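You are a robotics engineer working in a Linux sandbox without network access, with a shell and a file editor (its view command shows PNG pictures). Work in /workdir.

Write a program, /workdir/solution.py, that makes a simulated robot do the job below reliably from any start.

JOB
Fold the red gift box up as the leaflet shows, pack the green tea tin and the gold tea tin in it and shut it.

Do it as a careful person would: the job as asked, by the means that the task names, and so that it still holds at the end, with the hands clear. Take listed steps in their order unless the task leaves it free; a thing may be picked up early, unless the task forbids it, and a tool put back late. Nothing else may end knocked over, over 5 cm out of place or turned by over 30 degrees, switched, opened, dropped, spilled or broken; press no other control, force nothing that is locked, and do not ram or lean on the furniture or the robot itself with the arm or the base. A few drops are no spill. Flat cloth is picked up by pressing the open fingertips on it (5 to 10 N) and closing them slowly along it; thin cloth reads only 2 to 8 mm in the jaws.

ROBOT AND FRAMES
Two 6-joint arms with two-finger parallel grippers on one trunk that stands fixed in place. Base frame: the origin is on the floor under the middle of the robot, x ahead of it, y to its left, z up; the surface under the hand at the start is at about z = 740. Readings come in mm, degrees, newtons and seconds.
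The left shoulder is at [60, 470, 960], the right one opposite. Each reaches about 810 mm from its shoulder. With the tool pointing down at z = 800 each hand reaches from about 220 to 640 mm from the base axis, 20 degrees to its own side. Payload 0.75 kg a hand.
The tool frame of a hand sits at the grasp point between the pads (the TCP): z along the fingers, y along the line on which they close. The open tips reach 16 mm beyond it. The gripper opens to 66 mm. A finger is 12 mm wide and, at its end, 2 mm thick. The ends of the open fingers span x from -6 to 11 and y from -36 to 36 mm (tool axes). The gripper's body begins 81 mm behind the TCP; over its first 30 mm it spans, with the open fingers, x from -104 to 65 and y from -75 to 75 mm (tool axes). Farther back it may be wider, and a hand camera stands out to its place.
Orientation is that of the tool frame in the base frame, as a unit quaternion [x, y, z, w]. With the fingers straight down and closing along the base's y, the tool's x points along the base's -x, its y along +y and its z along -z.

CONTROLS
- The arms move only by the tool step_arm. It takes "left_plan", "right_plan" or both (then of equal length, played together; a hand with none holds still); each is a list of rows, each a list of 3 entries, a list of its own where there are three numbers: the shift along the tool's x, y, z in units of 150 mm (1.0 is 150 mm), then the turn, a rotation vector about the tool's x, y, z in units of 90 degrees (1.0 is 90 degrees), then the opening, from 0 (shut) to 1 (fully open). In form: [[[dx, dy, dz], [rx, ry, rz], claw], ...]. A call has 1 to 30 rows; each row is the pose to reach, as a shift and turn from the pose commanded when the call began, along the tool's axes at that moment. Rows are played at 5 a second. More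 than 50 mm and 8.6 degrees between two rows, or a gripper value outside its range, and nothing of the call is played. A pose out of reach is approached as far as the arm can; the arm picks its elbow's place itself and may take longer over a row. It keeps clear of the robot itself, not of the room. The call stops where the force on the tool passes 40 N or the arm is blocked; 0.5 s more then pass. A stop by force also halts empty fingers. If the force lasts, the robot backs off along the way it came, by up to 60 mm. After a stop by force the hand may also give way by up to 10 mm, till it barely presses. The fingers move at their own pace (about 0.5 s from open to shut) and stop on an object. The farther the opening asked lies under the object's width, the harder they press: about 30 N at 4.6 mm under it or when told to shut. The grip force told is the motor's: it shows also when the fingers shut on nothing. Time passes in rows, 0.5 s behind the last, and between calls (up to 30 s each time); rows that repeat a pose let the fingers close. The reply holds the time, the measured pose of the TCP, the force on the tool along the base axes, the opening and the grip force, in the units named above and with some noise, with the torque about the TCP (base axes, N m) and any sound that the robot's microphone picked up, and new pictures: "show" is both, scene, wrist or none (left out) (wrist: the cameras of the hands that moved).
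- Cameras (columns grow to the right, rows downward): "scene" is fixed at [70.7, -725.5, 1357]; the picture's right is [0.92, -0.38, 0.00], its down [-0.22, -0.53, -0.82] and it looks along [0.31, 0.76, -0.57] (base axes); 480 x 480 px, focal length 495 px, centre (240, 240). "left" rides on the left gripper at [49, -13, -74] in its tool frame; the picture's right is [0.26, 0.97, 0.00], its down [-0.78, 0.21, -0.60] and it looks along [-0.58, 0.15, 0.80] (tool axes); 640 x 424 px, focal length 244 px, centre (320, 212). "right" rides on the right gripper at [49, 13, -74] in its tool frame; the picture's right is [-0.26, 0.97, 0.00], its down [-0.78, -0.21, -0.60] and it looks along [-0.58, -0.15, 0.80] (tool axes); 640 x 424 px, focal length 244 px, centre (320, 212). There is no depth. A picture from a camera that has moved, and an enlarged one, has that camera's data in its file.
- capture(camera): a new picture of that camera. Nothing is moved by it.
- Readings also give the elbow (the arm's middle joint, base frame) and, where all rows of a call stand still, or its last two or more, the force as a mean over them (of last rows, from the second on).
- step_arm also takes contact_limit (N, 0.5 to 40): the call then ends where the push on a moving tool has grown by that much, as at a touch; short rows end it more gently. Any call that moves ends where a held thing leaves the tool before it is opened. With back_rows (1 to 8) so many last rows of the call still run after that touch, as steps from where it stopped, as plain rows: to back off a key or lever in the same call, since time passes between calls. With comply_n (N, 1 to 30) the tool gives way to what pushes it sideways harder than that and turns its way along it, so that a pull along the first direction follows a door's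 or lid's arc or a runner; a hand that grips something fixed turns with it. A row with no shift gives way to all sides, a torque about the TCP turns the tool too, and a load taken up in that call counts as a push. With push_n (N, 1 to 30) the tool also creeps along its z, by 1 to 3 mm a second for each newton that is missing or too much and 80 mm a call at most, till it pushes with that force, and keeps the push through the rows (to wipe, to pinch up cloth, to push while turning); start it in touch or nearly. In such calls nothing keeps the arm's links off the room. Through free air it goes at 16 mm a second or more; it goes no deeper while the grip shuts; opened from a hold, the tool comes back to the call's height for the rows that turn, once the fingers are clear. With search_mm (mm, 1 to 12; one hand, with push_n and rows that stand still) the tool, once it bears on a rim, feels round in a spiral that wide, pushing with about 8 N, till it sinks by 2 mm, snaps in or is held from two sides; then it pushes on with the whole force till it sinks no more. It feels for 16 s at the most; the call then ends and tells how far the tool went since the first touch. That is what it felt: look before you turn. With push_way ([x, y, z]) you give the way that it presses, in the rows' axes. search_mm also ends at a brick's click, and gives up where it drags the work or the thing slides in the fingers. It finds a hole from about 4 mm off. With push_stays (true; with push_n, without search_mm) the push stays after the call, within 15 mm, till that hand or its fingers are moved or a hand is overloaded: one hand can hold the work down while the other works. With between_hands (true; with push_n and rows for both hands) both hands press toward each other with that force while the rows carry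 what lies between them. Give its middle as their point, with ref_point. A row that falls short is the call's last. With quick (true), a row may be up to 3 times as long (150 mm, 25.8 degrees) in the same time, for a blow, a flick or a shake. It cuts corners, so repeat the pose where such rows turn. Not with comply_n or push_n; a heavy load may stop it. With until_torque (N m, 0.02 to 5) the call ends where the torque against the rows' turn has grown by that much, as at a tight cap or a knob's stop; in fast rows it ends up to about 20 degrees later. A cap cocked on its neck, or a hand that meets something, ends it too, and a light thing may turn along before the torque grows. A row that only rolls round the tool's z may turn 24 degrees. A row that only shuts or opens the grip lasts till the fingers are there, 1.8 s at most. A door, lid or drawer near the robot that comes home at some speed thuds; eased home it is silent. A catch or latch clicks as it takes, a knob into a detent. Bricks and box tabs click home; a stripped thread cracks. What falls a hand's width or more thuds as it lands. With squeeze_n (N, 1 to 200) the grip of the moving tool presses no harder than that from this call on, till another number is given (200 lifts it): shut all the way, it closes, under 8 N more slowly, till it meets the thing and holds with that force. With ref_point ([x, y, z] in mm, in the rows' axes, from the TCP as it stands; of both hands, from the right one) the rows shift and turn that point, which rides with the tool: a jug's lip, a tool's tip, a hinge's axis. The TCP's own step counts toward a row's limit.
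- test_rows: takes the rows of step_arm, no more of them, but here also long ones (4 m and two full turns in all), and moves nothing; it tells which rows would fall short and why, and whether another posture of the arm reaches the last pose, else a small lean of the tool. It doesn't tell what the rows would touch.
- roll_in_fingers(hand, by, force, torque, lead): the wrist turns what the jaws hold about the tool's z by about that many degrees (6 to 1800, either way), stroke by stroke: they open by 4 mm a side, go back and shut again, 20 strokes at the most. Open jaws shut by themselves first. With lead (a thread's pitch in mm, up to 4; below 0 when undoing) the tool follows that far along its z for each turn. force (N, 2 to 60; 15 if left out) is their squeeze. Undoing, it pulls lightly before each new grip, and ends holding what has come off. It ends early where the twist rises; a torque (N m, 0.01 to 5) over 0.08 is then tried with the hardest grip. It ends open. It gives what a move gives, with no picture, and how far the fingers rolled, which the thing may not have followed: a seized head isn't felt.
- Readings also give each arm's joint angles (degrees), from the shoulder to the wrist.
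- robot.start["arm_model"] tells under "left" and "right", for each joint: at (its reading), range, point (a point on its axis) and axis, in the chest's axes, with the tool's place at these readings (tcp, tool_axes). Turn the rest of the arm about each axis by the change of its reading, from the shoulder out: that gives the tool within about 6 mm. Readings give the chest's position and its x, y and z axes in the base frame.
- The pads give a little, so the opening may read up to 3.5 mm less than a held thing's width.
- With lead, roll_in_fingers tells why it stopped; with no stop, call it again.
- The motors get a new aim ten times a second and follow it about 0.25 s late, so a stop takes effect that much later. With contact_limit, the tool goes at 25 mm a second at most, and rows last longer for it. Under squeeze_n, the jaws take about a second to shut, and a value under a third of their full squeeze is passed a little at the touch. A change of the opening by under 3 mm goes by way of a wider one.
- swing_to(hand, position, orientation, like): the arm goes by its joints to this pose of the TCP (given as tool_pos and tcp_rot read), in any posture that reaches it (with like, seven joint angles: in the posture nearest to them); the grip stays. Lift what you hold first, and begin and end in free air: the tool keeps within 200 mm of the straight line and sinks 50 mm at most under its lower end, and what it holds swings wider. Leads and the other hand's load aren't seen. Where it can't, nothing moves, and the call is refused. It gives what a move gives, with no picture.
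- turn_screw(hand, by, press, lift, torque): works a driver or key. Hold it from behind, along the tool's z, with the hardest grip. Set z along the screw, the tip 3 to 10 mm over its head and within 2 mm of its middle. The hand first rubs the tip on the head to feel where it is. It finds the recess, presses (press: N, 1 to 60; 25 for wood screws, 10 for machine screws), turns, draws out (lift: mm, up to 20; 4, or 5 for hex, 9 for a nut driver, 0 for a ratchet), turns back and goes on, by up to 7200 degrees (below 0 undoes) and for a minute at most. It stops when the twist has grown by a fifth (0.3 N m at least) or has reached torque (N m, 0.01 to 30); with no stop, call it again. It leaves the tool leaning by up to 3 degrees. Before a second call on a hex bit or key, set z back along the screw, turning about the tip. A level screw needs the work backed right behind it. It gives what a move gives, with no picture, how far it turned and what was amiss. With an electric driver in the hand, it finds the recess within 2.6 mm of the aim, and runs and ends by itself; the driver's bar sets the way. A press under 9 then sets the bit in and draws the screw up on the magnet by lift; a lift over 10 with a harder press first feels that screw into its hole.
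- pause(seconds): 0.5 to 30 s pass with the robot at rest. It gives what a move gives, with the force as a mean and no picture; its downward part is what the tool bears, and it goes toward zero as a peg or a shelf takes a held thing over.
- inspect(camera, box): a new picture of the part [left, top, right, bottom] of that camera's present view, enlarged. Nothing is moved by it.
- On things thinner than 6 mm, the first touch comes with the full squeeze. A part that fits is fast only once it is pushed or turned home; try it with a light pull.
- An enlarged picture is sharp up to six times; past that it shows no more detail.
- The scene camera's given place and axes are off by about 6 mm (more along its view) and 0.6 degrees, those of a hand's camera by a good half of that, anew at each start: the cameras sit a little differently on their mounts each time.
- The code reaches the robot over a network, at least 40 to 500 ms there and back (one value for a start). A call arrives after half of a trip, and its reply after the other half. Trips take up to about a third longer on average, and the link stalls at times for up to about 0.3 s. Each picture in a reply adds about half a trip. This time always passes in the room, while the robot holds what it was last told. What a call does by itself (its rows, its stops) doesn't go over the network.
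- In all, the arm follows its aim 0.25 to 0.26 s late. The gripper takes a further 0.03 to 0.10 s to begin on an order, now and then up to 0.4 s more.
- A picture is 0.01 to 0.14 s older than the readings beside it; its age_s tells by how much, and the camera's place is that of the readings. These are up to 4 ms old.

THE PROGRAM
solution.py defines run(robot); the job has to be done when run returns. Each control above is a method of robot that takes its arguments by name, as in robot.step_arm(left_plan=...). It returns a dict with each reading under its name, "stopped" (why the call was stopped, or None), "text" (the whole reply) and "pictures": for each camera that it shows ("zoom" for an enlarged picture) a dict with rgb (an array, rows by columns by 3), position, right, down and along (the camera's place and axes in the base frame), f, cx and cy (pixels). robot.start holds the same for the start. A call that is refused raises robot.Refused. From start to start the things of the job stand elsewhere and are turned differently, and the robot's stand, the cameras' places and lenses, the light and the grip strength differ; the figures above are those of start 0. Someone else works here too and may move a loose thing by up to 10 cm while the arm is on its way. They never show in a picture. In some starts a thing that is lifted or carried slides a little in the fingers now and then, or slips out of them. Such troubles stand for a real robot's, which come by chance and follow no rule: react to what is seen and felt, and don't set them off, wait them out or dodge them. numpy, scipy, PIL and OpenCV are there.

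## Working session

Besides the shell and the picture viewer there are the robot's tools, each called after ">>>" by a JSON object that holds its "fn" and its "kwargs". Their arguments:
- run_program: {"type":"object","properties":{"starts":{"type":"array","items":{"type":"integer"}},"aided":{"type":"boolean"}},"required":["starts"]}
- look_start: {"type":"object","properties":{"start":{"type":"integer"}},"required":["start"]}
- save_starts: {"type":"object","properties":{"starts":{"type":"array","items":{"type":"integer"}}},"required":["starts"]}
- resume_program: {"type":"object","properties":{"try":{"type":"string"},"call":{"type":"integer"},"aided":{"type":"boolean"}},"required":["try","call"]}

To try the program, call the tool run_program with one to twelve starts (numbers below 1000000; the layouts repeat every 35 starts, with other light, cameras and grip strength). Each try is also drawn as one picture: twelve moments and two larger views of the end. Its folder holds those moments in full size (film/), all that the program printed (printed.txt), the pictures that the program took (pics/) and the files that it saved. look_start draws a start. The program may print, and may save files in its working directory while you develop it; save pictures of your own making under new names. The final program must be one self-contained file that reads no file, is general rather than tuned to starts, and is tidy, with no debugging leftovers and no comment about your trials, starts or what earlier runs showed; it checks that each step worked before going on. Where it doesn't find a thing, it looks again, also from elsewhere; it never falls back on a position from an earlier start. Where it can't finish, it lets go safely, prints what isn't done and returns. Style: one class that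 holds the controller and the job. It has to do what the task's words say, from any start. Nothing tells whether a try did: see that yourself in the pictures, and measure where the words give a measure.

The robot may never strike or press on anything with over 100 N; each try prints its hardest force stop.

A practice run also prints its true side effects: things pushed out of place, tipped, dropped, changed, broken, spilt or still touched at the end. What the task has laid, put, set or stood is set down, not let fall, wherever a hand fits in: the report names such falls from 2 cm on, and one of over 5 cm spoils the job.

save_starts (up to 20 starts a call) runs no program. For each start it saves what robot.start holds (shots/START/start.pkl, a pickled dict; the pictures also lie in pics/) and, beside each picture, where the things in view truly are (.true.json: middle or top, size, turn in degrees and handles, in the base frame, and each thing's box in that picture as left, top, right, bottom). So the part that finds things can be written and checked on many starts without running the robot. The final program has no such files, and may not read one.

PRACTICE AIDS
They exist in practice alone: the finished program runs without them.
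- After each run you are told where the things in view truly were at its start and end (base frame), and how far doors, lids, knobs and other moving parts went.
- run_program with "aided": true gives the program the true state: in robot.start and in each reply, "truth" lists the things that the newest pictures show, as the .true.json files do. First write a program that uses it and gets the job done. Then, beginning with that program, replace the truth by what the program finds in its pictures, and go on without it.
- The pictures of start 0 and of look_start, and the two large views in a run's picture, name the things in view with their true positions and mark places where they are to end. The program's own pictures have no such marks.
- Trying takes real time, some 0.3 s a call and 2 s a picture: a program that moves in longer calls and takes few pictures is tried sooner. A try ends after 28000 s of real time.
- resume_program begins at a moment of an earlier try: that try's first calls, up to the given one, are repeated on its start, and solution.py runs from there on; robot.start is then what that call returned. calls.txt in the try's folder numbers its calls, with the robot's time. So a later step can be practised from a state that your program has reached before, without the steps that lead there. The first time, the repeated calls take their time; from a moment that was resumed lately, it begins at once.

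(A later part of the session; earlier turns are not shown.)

View /workdir/t/m.png

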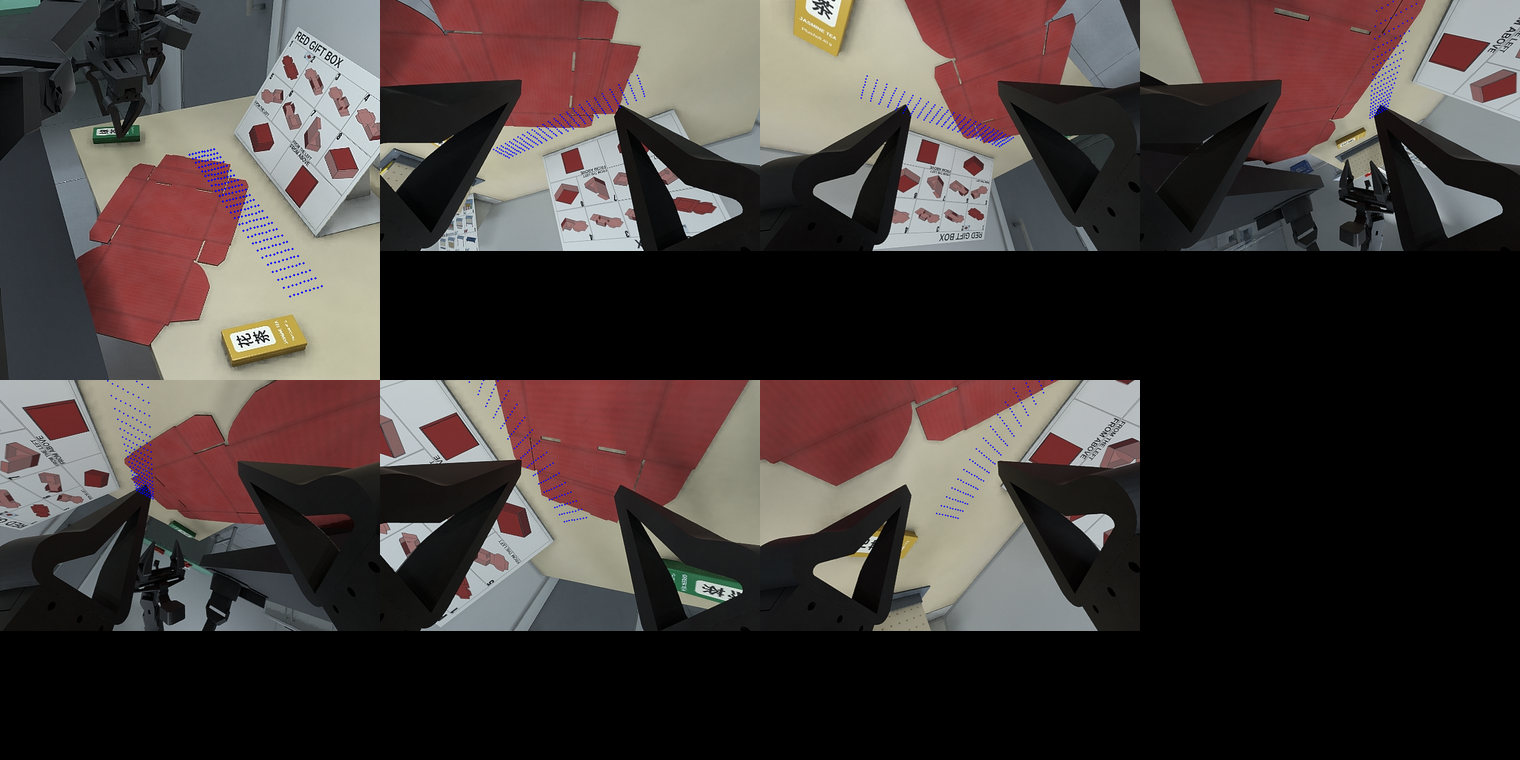

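```bash
cd /workdir && wc -l src/*.py && cat src/a_head.py
```

```text
  178 src/a_head.py
  176 src/b_arm.py
  349 src/c_see.py
  347 src/d_fold.py
  121 src/e_pack.py
  164 src/f_job.py
    4 src/z_tail.py
 1339 total
"""Folds a die-cut gift box, packs two tea tins in it and shuts it.

Lengths are in mm, angles in degrees, forces in N. The box frame has its origin on the table
under the middle of the box's floor, x toward a side wall and y toward the lid.
"""
from contextlib import suppress
from functools import partial
from types import SimpleNamespace

import cv2
import numpy as np
from scipy.spatial.transform import Rotation

HANDS = ("left", "right")
SIDE_OF = {"left": 1, "right": -1}
TABLE = 740.0
UP = np.array([0.0, 0.0, 1.0])

# The hand, in tool axes; the right one is the mirror image of the left one.
OPENING = 66.0
TIP = np.array([3.6, 0.0, 16.0])
CAMERA_AT = np.array([48.6, -13.0, -73.8])
CAMERA_AXES = np.array([[0.2562, -0.7758, -0.5766], [0.9666, 0.2054, 0.1530], [-0.0003, -0.5965, 0.8026]])
FINGER_EDGES = [((9.5, 8.0, 7.5), (8.4, 0.4, 15.6)), ((8.4, 0.0, 16.0), (-1.2, 0.0, 16.0)),
                ((-1.2, 0.0, 16.0), (-4.2, 0.0, -4.0))]
JOINT_STIFFNESS = np.array([2.5, 5.0, 5.5, 0.8, 1.5, 0.5])  # N m per degree


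def mirror_x(outline):
    return [(-x, y) for x, y in outline[::-1]]


def mirror_y(outline):
    return [(x, -y) for x, y in outline[::-1]]


def both_halves(outline):
    return outline + mirror_x(outline)


# The flat blank. Each panel: its parent, a point on its crease, the crease's axis, its outline.
CARD = 2.8
SIDE = [(86.5, -78.2), (139.7, -78.2), (139.7, 78.2), (86.5, 78.2)]
EAR = [(89.5, 78.2), (138.1, 78.2), (138.1, 119.3), (127, 138), (89.5, 138)]
WING = [(82.2, 140), (96, 146), (111.3, 163), (126.6, 190), (126.6, 265), (82.2, 281)]
PANELS = {
    "floor": (None, None, None, both_halves([(86.5, -81.6), (86.5, 81.6)])),
    "side+": ("floor", (86.5, 0), (0, -1), SIDE),
    "side-": ("floor", (-86.5, 0), (0, 1), mirror_x(SIDE)),
    "front ear+": ("side+", (0, -78.2), (-1, 0), mirror_y(EAR)),
    "front ear-": ("side-", (0, -78.2), (-1, 0), mirror_x(mirror_y(EAR))),
    "back ear+": ("side+", (0, 78.2), (1, 0), EAR),
    "back ear-": ("side-", (0, 78.2), (1, 0), mirror_x(EAR)),
    "front": ("floor", (0, -81.6), (-1, 0), both_halves([(87, -134.7), (87, -81.6)])),
    "top": ("front", (0, -134.7), (-1, 0), both_halves([(84, -141.4), (84, -134.7)])),
    "inner": ("top", (0, -141.4), (-1, 0), both_halves(
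        [(31, -193.3), (33, -196.3), (63, -196.3), (65, -193.3), (82.8, -193.3), (82.8, -141.4)])),
    "back": ("floor", (0, 81.6), (1, 0), both_halves([(86.5, 81.6), (86.5, 134.7)])),
    "lid": ("back", (0, 134.7), (1, 0), both_halves([(82.2, 134.7), (82.2, 287.7)])),
    "wing+": ("lid", (82.2, 0), (0, -1), WING),
    "wing-": ("lid", (-82.2, 0), (0, 1), mirror_x(WING)),
    "flap": ("lid", (0, 287.7), (1, 0), both_halves([(76.7, 287.7), (65.7, 332.7)])),
}
NAMES = list(PANELS)
CREASES = NAMES[1:]
WORKING_ROOM = both_halves([(60, -240), (165, -200), (165, 270), (80, 342)])
TIN_OUTLINE = [(28, -60), (28, 60), (-28, 60), (-28, -60)]
TIN_HEIGHT = 20.0
GRASP_HEIGHT = 7.0
SLOT_X = 34.0
WORK_X = 403.0

# Poses in which the hands are calibrated: x, y to the hand's own side, z, and the attitude's angles.
SURVEY = [(350, 170, 940, -45, 10, 0), (400, 150, 860, -65, 35, -60), (400, 140, 860, -30, 30, 70)]

# The roll of the front wall. Each key: the angles of front wall, top and inner wall, the fingertip's distance
# from the inner wall's crease, the hand's lean, its opening, and its push toward the lid and upward.
ROLL = np.array([(0, 3, 4, 44, 36, 0, 0, 0), (6, 9, 14, 44, 36, 0, 1, 1), (25, 12, 14, 39, 42, 0, 1, 1),
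                 (45, 12, 12, 37, 45, 54, 1, 1), (60, 12, 10, 37, 45, 54, 1, 1), (75, 12, 10, 37, 45, 54, 1, 1),
                 (90, 14, 10, 37, 45, 54, 1, 0), (90, 33, 22, 38, 45, 57, 1, -2), (90, 60, 30, 36, 36, 56, 1, -3),
                 (90, 75, 45, 35, 20, 43, 1, -3), (90, 80, 68, 34, 0, 31, 1, -2)], float)

# Places in the estimated state: per arm six joint offsets and its camera's shift and turn,
# the scene camera's shift and turn, the box's x, y and yaw, and the angles of the creases.
SLOT = {"left": slice(0, 12), "right": slice(12, 24), "scene": slice(24, 30), "box": slice(30, 33)}
SLOT.update({name: 33 + k for k, name in enumerate(CREASES)})
STATE_SIZE = 33 + len(CREASES)


class Failure(Exception):
    """A step of the job could not be done."""


def vec(*values):
    return np.array(values, float)


def norm(v):
    return float(np.linalg.norm(v))


def unit(v):
    return np.asarray(v, float) / norm(v)


def turn(degrees):
    """Rotation matrix of a rotation vector in degrees."""
    return Rotation.from_rotvec(np.radians(degrees)).as_matrix()


def turn_of(matrix):
    return np.degrees(Rotation.from_matrix(matrix).as_rotvec())


def wrap(degrees):
    return (degrees + 180) % 360 - 180


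def heading(v):
    return float(np.degrees(np.arctan2(v[1], v[0])))


def attitude(azimuth, tilt=0.0, roll=0.0):
    """Tool axes with the fingers leaning by tilt toward azimuth; at roll 0 the camera is underneath."""
    return turn(azimuth * UP) @ turn([0, -tilt, 0]) @ np.diag([-1.0, 1, -1]) @ turn(-roll * UP)


def project(camera, points):
    """Pixels and depths of points."""
    local = (points - camera.at) @ camera.axes
    return camera.centre + camera.f * local[..., :2] / np.maximum(local[..., 2:], 1), local[..., 2]


def sample(image, pixels):
    pixels = np.clip(np.atleast_3d(pixels.T).T, -9, 9000).astype(np.float32)
    return cv2.remap(image, pixels[..., 0], pixels[..., 1], cv2.INTER_LINEAR,
                     borderMode=cv2.BORDER_CONSTANT, borderValue=np.nan)


def enclosed(row_sums, pixels):
    """The sum of an image within the hull of some pixels, from its running sums along the rows."""
    hull = cv2.convexHull(np.clip(pixels, -2000, 3000).astype(np.float32))[:, 0]
    sides = np.roll(hull, -1, 0) - hull
    spots = hull[:, None] + sides[:, None] * np.linspace(0.005, 0.995, 100)[:, None] - [0.5, 0]
    return float(sample(row_sums, np.clip(spots, 0, np.array(row_sums.shape[::-1]) - 1.1)).mean(1) @ sides[:, 1])


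def climb(score, values, steps, scales):
    """Seeks the best score by changing one value at a time, in ever smaller steps."""
    best = score(values)
    for scale in scales:
        for _ in range(8):
            before = best
            for step in np.vstack([np.diag(steps), -np.diag(steps)]) * scale:
                better = score(values + step)
                if better > best:
                    best, values = better, values + step
            if best == before:
                break
    return values


class GiftBoxJob:
    """The controller of both arms, the estimate of the scene, and the steps of the job."""

    def __init__(self, robot):
        self.robot = robot
        self.arms = {hand: self.make_arm(hand, robot.start) for hand in HANDS}
        self.state = np.zeros(STATE_SIZE)
        per_arm = [1.2, 1, 1, 4, 1.5, 3, 4, 4, 4, 0.4, 0.4, 0.4]
        self.covariance = np.diag(np.square(per_arm * 2 + [6, 6, 6, 0.5, 0.5, 0.5] + [50, 50, 10] + [0.2] * 14))
        self.heard, self.table_hue, self.tins = "", {}, {}
        self.note(robot.start)
        for arm in self.arms.values():
            arm.commanded = arm.read_pose
            arm.q = arm.read_q.copy()
        self.outline = self.outline_samples()
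        self.scene = self.make_view("scene", robot.start["pictures"]["scene"])
```

```bash
cd /workdir && cat src/b_arm.py
```

```text
    # ------------------------------------------------------------------ arms

    @staticmethod
    def make_arm(hand, start):
        model, moving = start["arm_model"][hand], [0, 1, 3, 4, 5, 6]
        chest, axes = np.array(start["chest position"]), np.array(start["chest axes"], float).T
        joint_axes = np.array(model["axis"])[moving] @ axes.T
        return SimpleNamespace(
            hand=hand, moving=moving, at=np.array(model["at"])[moving], range=np.array(model["range"])[moving],
            points=np.array(model["point"])[moving] @ axes.T + chest,
            axes=joint_axes / np.linalg.norm(joint_axes, axis=1)[:, None],
            tcp=axes @ model["tcp"] + chest,
            tool=Rotation.from_matrix(axes @ np.array(model["tool_axes"]).T).as_matrix(),
            sense=np.zeros(6), grip=1.0, push=np.zeros(3), in_step=True)

    @staticmethod
    def forward(arm, q):
        """The tool's position and axes, the Jacobian (per radian) and a point on each joint."""
        turns = turn(arm.axes * (q - arm.at)[:, None])
        axes, shift, lines, points = np.eye(3), np.zeros(3), np.zeros((6, 3)), np.zeros((6, 3))
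        for j in range(6):
            lines[j], points[j] = axes @ arm.axes[j], axes @ arm.points[j] + shift
            axes = axes @ turns[j]
            shift = points[j] - axes @ arm.points[j]
        at = axes @ arm.tcp + shift
        return at, axes @ arm.tool, np.vstack([np.cross(lines, at - points).T, lines.T]), points

    def inverse(self, arm, at, axes, q):
        """Joint angles near q for a pose, and by how much they miss it."""
        q = np.array(q, float)
        for _ in range(25):
            got, got_axes, jacobian, _ = self.forward(arm, q)
            miss = np.r_[at - got, 200 * np.radians(turn_of(axes @ got_axes.T))]
            if norm(miss) < 0.05:
                break
            jacobian[3:] *= 200
            step = np.degrees(np.linalg.solve(jacobian.T @ jacobian + 9 * np.eye(6), jacobian.T @ miss))
            q += step * min(1, 20 / (np.abs(step).max() + 1e-9))
        return q, norm(miss)

    def note(self, reply):
        self.heard += reply.get("heard") or ""
        for hand, arm in self.arms.items():
            if hand + "_tool_pos" in reply:
                arm.read_pose = (vec(*reply[hand + "_tool_pos"]),
                                 Rotation.from_quat(reply[hand + "_tcp_rot"]).as_matrix())
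                angles = np.array(reply[hand + "_joint angles"])[arm.moving]
                arm.read_q = np.clip(self.inverse(arm, *arm.read_pose, angles)[0], angles - 0.15, angles + 0.15)
                arm.width = reply[hand + "_grip_width"]

    def offsets(self, hand):
        return self.state[SLOT[hand]][:6]

    def pose(self, hand):
        """Where the tool truly is."""
        return self.forward(self.arms[hand], self.arms[hand].read_q + self.offsets(hand))[:2]

    def aim(self, hand):
        """Where the tool was last meant to be."""
        return self.forward(self.arms[hand], self.arms[hand].q + self.offsets(hand))[:2]

    def point(self, hand, ref=TIP):
        at, axes = self.pose(hand)
        return at + axes @ ref

    def lead(self, arm, q, sense, push):
        """How far the command must lead the joints to overcome their friction and to push."""
        _, _, jacobian, points = self.forward(arm, q)
        rising = vec(0.14, 0.7, 0.4, 0, 0.05, 0)
        falling = vec(-0.14, -0.1 - 0.0032 * norm((points[4] - points[1])[:2]), -0.2, 0, -0.2, 0)
        return (rising + falling + (rising - falling) * sense) / 2 + jacobian[:3].T @ push / 1000 / JOINT_STIFFNESS

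    def line(self, hand, to=None, axes=None, ref=TIP, grip=None, push=None, speed=30.0, start=None, rows=1):
        """Rows that take the tool's point ref straight to a place while the tool turns to axes."""
        arm = self.arms[hand]
        at0, axes0, grip0, push0 = start or (*self.aim(hand), arm.grip, arm.push)
        begin = at0 + axes0 @ ref
        way = np.zeros(3) if to is None else to - begin
        spin = np.zeros(3) if axes is None else turn_of(axes0.T @ axes)
        more = np.zeros(3) if push is None else push - push0
        count = max(rows, int(np.ceil(max(norm(way) / speed, norm(spin) / min(7.0, 0.7 * speed)))))
        path = []
        for part in np.arange(1, count + 1) / count:
            now = axes0 @ turn(spin * part)
            path.append((begin + way * part - now @ ref, now, grip0 if grip is None else grip, push0 + more * part))
        return path

    def route(self, hand, *legs):
        """Rows through several legs, each given as the arguments of line."""
        path = []
        for leg in legs:
            path += self.line(hand, start=path[-1] if path else None, **leg)
        return path

    def go(self, hand, to=None, axes=None, free=False, **leg):
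        return self.play({hand: self.line(hand, to, axes, **leg)}, free)

    def joint_path(self, hand, path, q=None):
        """Joint readings along a path of true poses, or None where the arm cannot follow it."""
        arm, offsets, joints = self.arms[hand], self.offsets(hand), []
        q = arm.q if q is None else q
        for at, axes, *_ in path:
            q, miss = self.inverse(arm, at, axes, q + offsets)
            q -= offsets
            if miss > 1 or q[2] < 27 or np.any(q < arm.range[:, 0] + 2) or np.any(q > arm.range[:, 1] - 2):
                return None
            joints.append(q)
        return joints

    def room(self, hand, axes, spots):
        """How many degrees the joints keep from their limits and the wrist from its straight pose."""
        joints = self.joint_path(hand, [(spot - axes @ TIP, axes) for spot in spots])
        return min(min(70 - q[1], (q[2] - 27) / 2, abs(q[4]) - 8) for q in joints) if joints else -99

    def easiest(self, hand, stances, *spots):
        """The first of several tool axes that leaves the joints enough room, or else the one that leaves most."""
        return max(stances, key=lambda axes: min(self.room(hand, axes, spots), 7))

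    def play(self, paths, free=False):
        """Plays paths of true poses. After a free one, the readings correct the tracked command."""
        count, commands = max(len(path) for path in paths.values()), {}
        plans = {hand: self.joint_path(hand, path) for hand, path in paths.items()}
        for hand, joints in plans.items():
            if joints is None:
                raise Failure(f"the {hand} arm does not reach")
        for hand, path in paths.items():
            arm, commands[hand] = self.arms[hand], []
            for q, (_, _, grip, push) in zip(plans[hand], path):
                arm.sense = np.clip(arm.sense + (q - arm.q) / 0.12, -1, 1)
                arm.q, arm.grip, arm.push = q, grip, push
                commands[hand].append((*self.forward(arm, q + self.lead(arm, q, arm.sense, push))[:2], grip))
            commands[hand] += commands[hand][-1:] * (count - len(path))
        done = self.send(commands)
        for hand in paths:
            arm = self.arms[hand]
            if not done:
                arm.q, arm.push, arm.commanded, arm.in_step = arm.read_q.copy(), np.zeros(3), arm.read_pose, False
            elif free:
                at, axes = self.forward(arm, arm.read_q + self.lead(arm, arm.read_q, arm.sense, arm.push))[:2]
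                gain, (old_at, old_axes) = 0.3 if arm.in_step else 1.0, arm.commanded
                arm.commanded = (old_at + gain * (at - old_at), old_axes @ turn(gain * turn_of(old_axes.T @ axes)))
                arm.in_step = True
        if not done:
            raise Failure("a move was stopped")

    def send(self, commands):
        """Cuts commanded poses into rows and calls; tells whether all were played."""
        rows, last = {hand: [] for hand in commands}, {hand: self.arms[hand].commanded for hand in commands}
        for poses in zip(*commands.values()):
            steps = [(pose[0] - last[hand][0], turn_of(last[hand][1].T @ pose[1])) for hand, pose in zip(rows, poses)]
            parts = int(max(max(norm(shift) / 48, norm(spin) / 8.4) for shift, spin in steps)) + 1
            for hand, pose, (shift, spin) in zip(rows, poses, steps):
                at, axes = last[hand]
                rows[hand] += [(at + shift * k / parts, axes @ turn(spin * k / parts), pose[2])
                               for k in range(1, parts + 1)]
                last[hand] = pose[:2]
        while any(rows.values()):
            count, plans = 30, {}
            for hand, left_over in rows.items():
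                axes = self.arms[hand].commanded[1]
                turned = [norm(turn_of(axes.T @ row[1])) > 160 for row in left_over]
                count = min(count, turned.index(True) if any(turned) else len(turned))
            for hand in rows:
                (at, axes), batch, rows[hand] = self.arms[hand].commanded, rows[hand][:count], rows[hand][count:]
                plans[hand + "_plan"] = [[(axes.T @ (to - at) / 150).tolist(), (turn_of(axes.T @ now) / 90).tolist(),
                                          float(grip)] for to, now, grip in batch]
                self.arms[hand].commanded = batch[-1][:2]
            try:
                reply = self.robot.step_arm(**plans)
            except self.robot.Refused:
                return False
            self.note(reply)
            if reply["stopped"] or "out of reach" in reply["text"]:
                return False
        return True
```

```bash
cd /workdir && cat src/c_see.py
```

```text
    # ------------------------------------------------------------------ seeing the box

    def box_frames(self, state=None):
        """For each panel the rotation and shift from the flat blank (z = 0 in mid card) to the base frame."""
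        state = self.state if state is None else state
        x, y, yaw = state[SLOT["box"]]
        frames = {"floor": (turn(yaw * UP), vec(x, y, TABLE + CARD / 2))}
        for name in CREASES:
            parent, pivot, axis, _ = PANELS[name]
            (axes, at), pivot, fold = frames[parent], vec(*pivot, 0), turn(state[SLOT[name]] * vec(*axis, 0))
            frames[name] = (axes @ fold, at + axes @ (pivot - fold @ pivot))
        return frames

    def on_box(self, x, y, z=0.0):
        """A point of the box frame in the base frame."""
        box = self.state[SLOT["box"]]
        return turn(box[2] * UP) @ vec(x, y, z) + vec(box[0], box[1], TABLE)

    def in_box(self, point):
        return turn(-self.state[SLOT["box"]][2] * UP) @ (point - self.on_box(0, 0))

    def along_box(self, x, y, z=0.0):
        return self.on_box(x, y, z) - self.on_box(0, 0)

    def angle(self, name):
        return self.state[SLOT[name]]

    def expect(self, name, angle, spread):
        """Forgets what was known of a crease."""
        slot = SLOT[name]
        self.state[slot] = angle
        self.covariance[slot, :] = self.covariance[:, slot] = 0
        self.covariance[slot, slot] = spread ** 2

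    @staticmethod
    def outline_samples():
        """Points along the panels' edges: panel numbers, places and directions."""
        rows = []
        for number, name in enumerate(NAMES):
            corners = np.array(PANELS[name][3], float)
            for a, b in zip(corners, np.roll(corners, -1, 0)):
                count = int(norm(b - a) / 4.5)
                rows += [(number, *(a + (b - a) * (k + 0.5) / count), 0, *unit(b - a), 0) for k in range(count)]
        rows = np.array(rows)
        return SimpleNamespace(panel=rows[:, 0].astype(int), at=rows[:, 1:4], along=rows[:, 4:7])

    @staticmethod
    def faces(camera, frames):
        """The frames of those faces of the panels that a camera sees; the card's cut edges are not red."""
        return [(axes, at + CARD / 2 * axes[:, 2] * np.sign((camera.at - at) @ axes[:, 2]))
                for axes, at in frames.values()]

    def outline_points(self, camera, frames):
        axes, at = (np.array(part)[self.outline.panel] for part in zip(*self.faces(camera, frames)))
        return np.einsum("nij,nj->ni", axes, self.outline.at) + at, np.einsum("nij,nj->ni", axes, self.outline.along)

    def make_view(self, name, picture):
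        rgb = cv2.GaussianBlur(picture["rgb"].astype(np.float32), (0, 0), 0.7)
        bright = rgb.max(2)
        red = (rgb[..., 0] - rgb[..., 1:].max(2)) / (bright + 12)
        view = SimpleNamespace(name=name, picture=picture, rgb=rgb, bright=bright, red=red, slack=np.zeros(6),
                               card=(red > 0.3).astype(np.float32) - ((red < 0.22) & (bright > 70)))
        if name in HANDS:
            view.q, view.width = self.arms[name].read_q.copy(), self.arms[name].width
        return view

    def take(self, name):
        reply = self.robot.capture(camera=name)
        self.note(reply)
        return self.make_view(name, reply["pictures"][name])

    def take_close(self, points):
        """An enlarged view of the scene camera's, of some points and what lies round them."""
        pixels, size = project(self.camera(self.scene), points)[0], vec(*self.scene.red.shape[::-1])
        half = min(np.ptp(pixels, axis=0).max() / 2 + 25, size.min() / 2)
        middle = np.clip((pixels.min(0) + pixels.max(0)) / 2, half, size - half)
        reply = self.robot.inspect(camera="scene", box=[int(edge) for edge in (*(middle - half), *(middle + half))])
        return self.make_view("scene", reply["pictures"]["zoom"])

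    def camera(self, view, state=None):
        """The camera of a view; slack is what this one picture's place differs by from the model's."""
        own, picture = (self.state if state is None else state)[SLOT[view.name]], view.picture
        if view.name in HANDS:
            tool_at, tool_axes = self.forward(self.arms[view.name], view.q + own[:6])[:2]
            flip = SIDE_OF[view.name]
            at = tool_at + tool_axes @ (CAMERA_AT * [1, flip, 1] + own[6:9])
            axes = tool_axes @ turn(own[9:]) @ (CAMERA_AXES * np.outer([1, flip, 1], [flip, 1, 1]))
        else:
            at = picture["position"] + own[:3]
            axes = turn(own[3:]) @ np.array([picture["right"], picture["down"], picture["along"]]).T
        return SimpleNamespace(at=at + view.slack[:3], axes=turn(view.slack[3:]) @ axes, f=picture["f"],
                               centre=vec(picture["cx"], picture["cy"]) - 0.5)

    def silhouette(self, camera, frames, shape, scale):
        """The box's mask, at a multiple of the picture's size."""
        mask = np.zeros((scale * shape[0], scale * shape[1]), np.uint8)
        for name, (axes, at) in zip(NAMES, self.faces(camera, frames)):
            corners = np.array(PANELS[name][3]) @ axes[:, :2].T + at
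            depth, kept = (corners - camera.at) @ camera.axes[:, 2] - 8, []
            for k in range(len(corners)):
                if depth[k - 1] * depth[k] < 0:
                    kept.append(corners[k] + (corners[k - 1] - corners[k]) * depth[k] / (depth[k] - depth[k - 1]))
                if depth[k] > 0:
                    kept.append(corners[k])
            if len(kept) > 2:
                pixels = scale * (project(camera, np.array(kept))[0] + 0.5) - 0.5
                cv2.fillPoly(mask, [np.round(8 * pixels).astype(np.int32)], 1, shift=3)
        return mask

    def match_outline(self, view, camera, frames, reach):
        """Samples on the box's silhouette, the edges found near them in the picture, and their normals."""
        points, along = self.outline_points(camera, frames)
        pixels, depth = project(camera, points)
        tangent = project(camera, points + along)[0] - pixels
        normal = tangent[:, ::-1] * [1, -1] / (np.linalg.norm(tangent, axis=1)[:, None] + 1e-9)
        size = np.array(view.red.shape[::-1])
        mask = self.silhouette(camera, frames, view.red.shape, 2)

        def covered(distance):
            spot = np.clip(np.round(2 * (pixels + normal * distance) + 0.5).astype(int), 0, 2 * size - 1)
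            return mask[spot[:, 1], spot[:, 0]] > 0

        ahead, behind = (covered(s) | covered(2.5 * s) | covered(4 * s) for s in (1, -1))
        seen = (depth > 20) & np.all((pixels > 3) & (pixels < size - 4), axis=1)
        chosen = np.flatnonzero(seen & ((~ahead & covered(-1)) | (~behind & covered(1))))
        normal[ahead] *= -1
        if not len(chosen):
            return chosen, np.zeros((0, 2)), np.zeros((0, 2))
        steps = np.arange(-reach - 3, reach + 3.01, 0.5)
        ray = pixels[chosen, None] + normal[chosen, None] * steps[:, None]
        red, bright = sample(view.red, ray), sample(view.bright, ray)
        level = 0.45 * (red[:, :-10] + red[:, 10:])
        edge = ((red[:, :-10] > 0.36) & (red[:, 10:] < 0.25) & (bright[:, 10:] > 0.55 * bright[:, :-10])
                & (red[:, 4:-6] >= level) & (red[:, 5:-5] < level))
        found = edge.any(1)
        rows, k = np.flatnonzero(found), np.where(edge, np.abs(steps[5:-5]), 1e9).argmin(1)[found]
        before, after = red[rows, k + 4], red[rows, k + 5]
        distance = steps[k + 4] + 0.5 * (before - level[rows, k]) / (before - after)
        chosen = chosen[found]
        return chosen, pixels[chosen] + normal[chosen] * distance[:, None], normal[chosen]

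    def linearise(self, view, state, frames, reach):
        """Pixel misses of a view and their derivatives by the state and by the view's slack."""
        camera = self.camera(view, state)
        chosen, edges, normal = self.match_outline(view, camera, frames, reach)
        points = self.outline_points(camera, frames)[0][chosen]
        pixels, depth = project(camera, points)
        local = np.c_[normal * camera.f, -np.sum(normal * (pixels - camera.centre), 1)] / depth[:, None]
        by_point = local @ camera.axes.T
        by_camera = -np.c_[by_point, np.radians(np.cross(points - camera.at, by_point))]
        by_state = np.zeros((len(chosen), STATE_SIZE))
        for slot in range(STATE_SIZE)[SLOT[view.name]]:
            moved = self.camera(view, state + 0.01 * (np.arange(STATE_SIZE) == slot))
            by_state[:, slot] = by_camera @ np.r_[moved.at - camera.at, turn_of(moved.axes @ camera.axes.T)] / 0.01
        by_state[:, SLOT["box"]] = np.c_[by_point[:, :2],
                                         np.radians(np.cross(points - frames["floor"][1], by_point)[:, 2])]
        for number, name in enumerate(NAMES):
            own = self.outline.panel[chosen] == number
            while name != "floor" and own.any():
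                (parent, pivot, axis, _), (axes, at) = PANELS[name], frames[name]
                lever = np.cross(points[own] - axes @ vec(*pivot, 0) - at, by_point[own])
                by_state[own, SLOT[name]] = np.radians(lever @ axes @ vec(*axis, 0))
                name = parent
        return np.sum((pixels - edges) * normal, 1), by_state, by_camera

    def fit(self, views, reaches, guess=None):
        """Refines the state by the box's outline in some views; gives the new state and its covariance."""
        state = (self.state if guess is None else guess).copy()
        size = STATE_SIZE + 6 * len(views)
        prior = np.zeros((size, size))
        prior[:STATE_SIZE, :STATE_SIZE] = np.linalg.inv(self.covariance)
        slack = [[1.2] * 3 + [0.25] * 3 if view.name in HANDS else [0.3] * 3 + [0.02] * 3 for view in views]
        prior[STATE_SIZE:, STATE_SIZE:] = np.diag(np.ravel(slack) ** -2.0)
        for view in views:
            view.slack = np.zeros(6)
        for reach in reaches:
            frames, misses, slopes = self.box_frames(state), [], []
            for k, view in enumerate(views):
                miss, by_state, by_slack = self.linearise(view, state, frames, reach)
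                slope = np.zeros((len(miss), size))
                slope[:, :STATE_SIZE], slope[:, STATE_SIZE + 6 * k:STATE_SIZE + 6 * k + 6] = by_state, by_slack
                misses.append(miss)
                slopes.append(slope)
            miss, slope, step = np.concatenate(misses), np.vstack(slopes), np.zeros(size)
            strayed = np.concatenate([state - self.state] + [view.slack for view in views])
            for _ in range(4):
                weight = 1 / (1 + ((miss + slope @ step) / (reach / 3)) ** 2) / (1 + reach / 3) ** 2
                information = prior + slope.T @ (slope * weight[:, None])
                step = -np.linalg.solve(information, prior @ strayed + slope.T @ (weight * miss))
            state += step[:STATE_SIZE]
            for k, view in enumerate(views):
                view.slack = view.slack + step[STATE_SIZE + 6 * k:][:6]
        return state, np.linalg.inv(information)[:STATE_SIZE, :STATE_SIZE]

    def agreement(self, views, state):
        """How many more red pixels than other ones the box covers; the dark robot does not count."""
        frames = self.box_frames(state)
        return sum(float(np.sum(view.card * self.silhouette(self.camera(view, state), frames, view.red.shape, 1)))
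                   for view in views)

    def update(self, views, tries=1, reaches=(16, 12, 8, 5, 3, 3)):
        """Takes views into the estimate, from the best of several first guesses."""
        random, results = np.random.default_rng(0), []
        for guess in [self.state, *random.multivariate_normal(self.state, self.covariance, tries - 1)]:
            state, covariance = self.fit(views, reaches, guess)
            results.append((self.agreement(views, state), state, covariance))
        _, self.state, self.covariance = max(results, key=lambda result: result[0])

    def look(self, *hands, shift=3.0, scan=()):
        """Finds the box anew. The creases in scan may stand at any angle; their expected one counts a little."""
        self.covariance[SLOT["box"], SLOT["box"]] += np.diag(np.square([shift, shift, shift / 2]))
        views = [self.take(hand) for hand in hands]
        views.append(self.take_close(self.outline_points(self.camera(self.scene), self.box_frames())[0]))
        slots = np.r_[SLOT["box"], [SLOT[name] for name in scan]].astype(int)
        steps, expected, reaches = vec(4, 4, 1.5, *[5] * len(scan)), self.state.copy(), (12, 8, 5, 3, 3)

        def score(state):
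            return self.agreement(views, state) - 25 * np.abs((state - expected)[slots] / steps).sum()

        def placed(values):
            state = expected.copy()
            state[slots] = values
            return state

        found = climb(lambda values: score(placed(values)), expected[slots], steps, (16, 8, 4, 2, 1))
        moved = np.abs(found - expected[slots]) > 1.5 * steps
        best = self.fit(views, reaches)
        if moved.any():
            to_beat = score(best[0])
            self.state[slots[moved]] = found[moved]
            self.covariance[slots[moved], slots[moved]] += (2 * steps[moved]) ** 2
            other = self.fit(views, reaches)
            best = other if score(other[0]) > to_beat else best
        self.state, self.covariance = best
        return views

    def calibrate_mount(self, view):
        """Finds how a hand's camera sits, from the edges of the open fingers' tips."""
        slots = np.arange(STATE_SIZE)[SLOT[view.name]][6:]
        at, axes = self.forward(self.arms[view.name], view.q + self.offsets(view.name))[:2]
        points, along = [], []
        for side in (1, -1):
            for a, b in np.array(FINGER_EDGES):
                for part in np.linspace(0.2, 0.8, 8):
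                    points.append(at + axes @ ((a + part * (b - a) + [0, view.width / 2, 0]) * [1, side, 1]))
                    along.append(axes @ (unit(b - a) * [1, side, 1]))
        points, along, light = np.array(points), np.array(along), np.log(view.bright + 10)

        def seen_with(mount):
            state = self.state.copy()
            state[slots] = mount
            return project(self.camera(view, state), points)[0], project(self.camera(view, state), points + along)[0]

        mount = self.state[slots].copy()
        pixels, ahead = seen_with(mount)
        normal = (ahead - pixels)[:, ::-1] * [1, -1] / np.linalg.norm(ahead - pixels, axis=1)[:, None]
        shifts = np.mgrid[-36:37, -36:37].reshape(2, -1).T
        edges = np.zeros_like(pixels)
        for half in (slice(0, 24), slice(24, 48)):
            normal[half] *= np.sign(np.sum(normal[half] * (pixels[half] - pixels[half].mean(0)), 1))[:, None]
            spots = pixels[half] + shifts[:, None]
            contrast = sample(light, spots + 2.5 * normal[half]) - sample(light, spots - 2.5 * normal[half])
            edges[half] = spots[np.nansum(np.minimum(contrast, 0.7), 1).argmax()]
        steps = np.arange(-5, 5.01, 0.25)
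        rise = np.diff(sample(view.bright, edges[:, None] + normal[:, None] * steps[:, None]))
        rise = np.maximum(rise - 0.5 * rise.max(1, keepdims=True), 0) + 1e-9
        edges += normal * (rise @ (steps[1:] - 0.125) / rise.sum(1))[:, None]
        prior = np.linalg.inv(self.covariance[np.ix_(slots, slots)])
        for scale in (10, 3, 1, 1):
            misses = np.array([np.sum((seen_with(mount + 0.01 * nudge)[0] - edges) * normal, 1)
                               for nudge in np.eye(7, 6, -1)])
            miss, slope = misses[0], (misses[1:] - misses[0]).T / 0.01
            weight = 0.25 / (1 + (miss / scale) ** 2)
            information = prior + slope.T @ (slope * weight[:, None])
            mount -= np.linalg.solve(information, prior @ (mount - self.state[slots]) + slope.T @ (weight * miss))
        if np.mean(np.abs(miss) < 1.2) < 0.75:
            return False
        self.state[slots], self.covariance[np.ix_(slots, slots)] = mount, np.linalg.inv(information)
        return True

    def find_shape(self, views, evidence, outlines, height, yaws):
        """Where some flat outlines best cover what the views' evidence shows at a height: score, x, y and yaw."""
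        cell, total, weight = 6.0, 0, 0
        xs, ys = np.meshgrid(np.arange(60, 860, cell), np.arange(-700, 700, cell))
        for view, image in zip(views, evidence):
            pixels, depth = project(self.camera(view), np.stack([xs, ys, 0 * xs + TABLE + height], -1))
            seen = np.nan_to_num(sample(image, pixels)) * (depth > 0) * (1.0 if view.name == "scene" else 0.6)
            total, weight = total + seen, weight + np.abs(seen)
        ground, best = np.pad(total / np.maximum(weight, 0.6), 60).astype(np.float32), (-1e9,)
        for yaw in yaws:
            shape = np.zeros((121, 121), np.float32)
            for corners in outlines:
                spots = np.array(corners) @ turn(yaw * UP)[:2, :2].T / cell + 60
                cv2.fillPoly(shape, [np.round(spots * 8).astype(np.int32)], 1, shift=3)
            _, score, _, (column, row) = cv2.minMaxLoc(cv2.matchTemplate(ground, shape, cv2.TM_CCORR))
            best = max(best, (score / shape.sum(), xs[row, column], ys[row, column], yaw))
        return best[0], vec(*best[1:])

    def free_table(self, views):
        """How far ahead the table is clear, from where any view shows its colour or the blank."""
        xs, ys = np.meshgrid(np.arange(512, 580, 2.0), np.arange(-240, 241, 4.0))
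        free = np.zeros(xs.shape, bool)
        for view in views:
            camera, warmth = self.camera(view), np.log((view.rgb[..., 0] + 8) / (view.rgb[..., 2] + 8))
            plain = (view.bright > 80) & (view.red < 0.2) & (warmth > 0.15)
            if plain.any():
                shown = np.maximum(plain & (warmth > np.median(warmth[plain]) - 0.13),
                                   self.silhouette(camera, self.box_frames(), warmth.shape, 1))
                pixels, depth = project(camera, np.stack([xs, ys, 0 * xs + TABLE], -1))
                free |= (sample(shown.astype(np.float32), pixels) > 0.5) & (depth > 0)
        return xs[0, np.argmin(np.r_[free.mean(0)[:-1] > 0.85, False])]

    # ------------------------------------------------------------------ seeing the tins

    def tin_evidence(self, view, colour):
        """1 where a view shows a tin's colour or its label, -1 where it shows something else, 0 on the robot."""
        red, green, blue = np.log(view.rgb + 8).transpose(2, 0, 1)
        table = (view.bright > 90) & (view.red < 0.2) & (red - blue > 0.15) & (red - blue < 0.7) & (red > green)
        if table.sum() > 8000 or view.name not in self.table_hue:
            self.table_hue[view.name] = np.median((green - blue)[table]) if table.any() else 0.25
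        yellow = green - blue - self.table_hue[view.name]
        tint = (np.minimum(green - red - 0.14, yellow + 0.25) if colour == "green" else
                np.minimum(yellow - 0.22, red - green + 0.1))
        tint -= np.maximum(60 - view.bright, 0) / 150
        hidden = (view.bright < 70) & (view.red < 0.3) | (yellow < -0.1) & (view.red < 0.15)
        evidence = np.clip(tint / 0.12, np.where(hidden, 0, np.where(view.red > 0.3, -0.2, -1)), 1).astype(np.float32)
        patches = cv2.morphologyEx((tint > 0.04).astype(np.uint8), cv2.MORPH_OPEN, np.ones((3, 3), np.uint8))
        filled = np.zeros_like(patches)
        for patch in cv2.findContours(patches, cv2.RETR_EXTERNAL, cv2.CHAIN_APPROX_SIMPLE)[0]:
            cv2.fillConvexPoly(filled, cv2.convexHull(patch), 1)
        return np.where(cv2.erode(filled, np.ones((3, 3), np.uint8)), np.float32(1), evidence)

    @staticmethod
    def tin_corners(place, floor=0.0):
        corners = np.array([(x, y, z) for x, y in TIN_OUTLINE for z in (floor, floor + TIN_HEIGHT)])
        return corners @ turn(place[2] * UP).T + vec(*place[:2], TABLE)

    def find_tin(self, colour, views):
        """The x, y and yaw of a tin that lies flat, from the first view that shows most of it, or None."""
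        for view in views:
            evidence, camera = self.tin_evidence(view, colour), self.camera(view)
            share, place = self.find_shape([view], [evidence], [TIN_OUTLINE], TIN_HEIGHT - 4, range(0, 180, 10))
            if share > 0.42:
                sums = np.pad(evidence, 1).cumsum(1)
                floor = CARD * np.all(np.abs(self.in_box(vec(*place[:2], TABLE))[:2]) < 80)
                return climb(lambda place: enclosed(sums, project(camera, self.tin_corners(place, floor))[0] + 1),
                             place, vec(0.25, 0.25, 0.25), (16, 8, 4, 2, 1))
        return None
```

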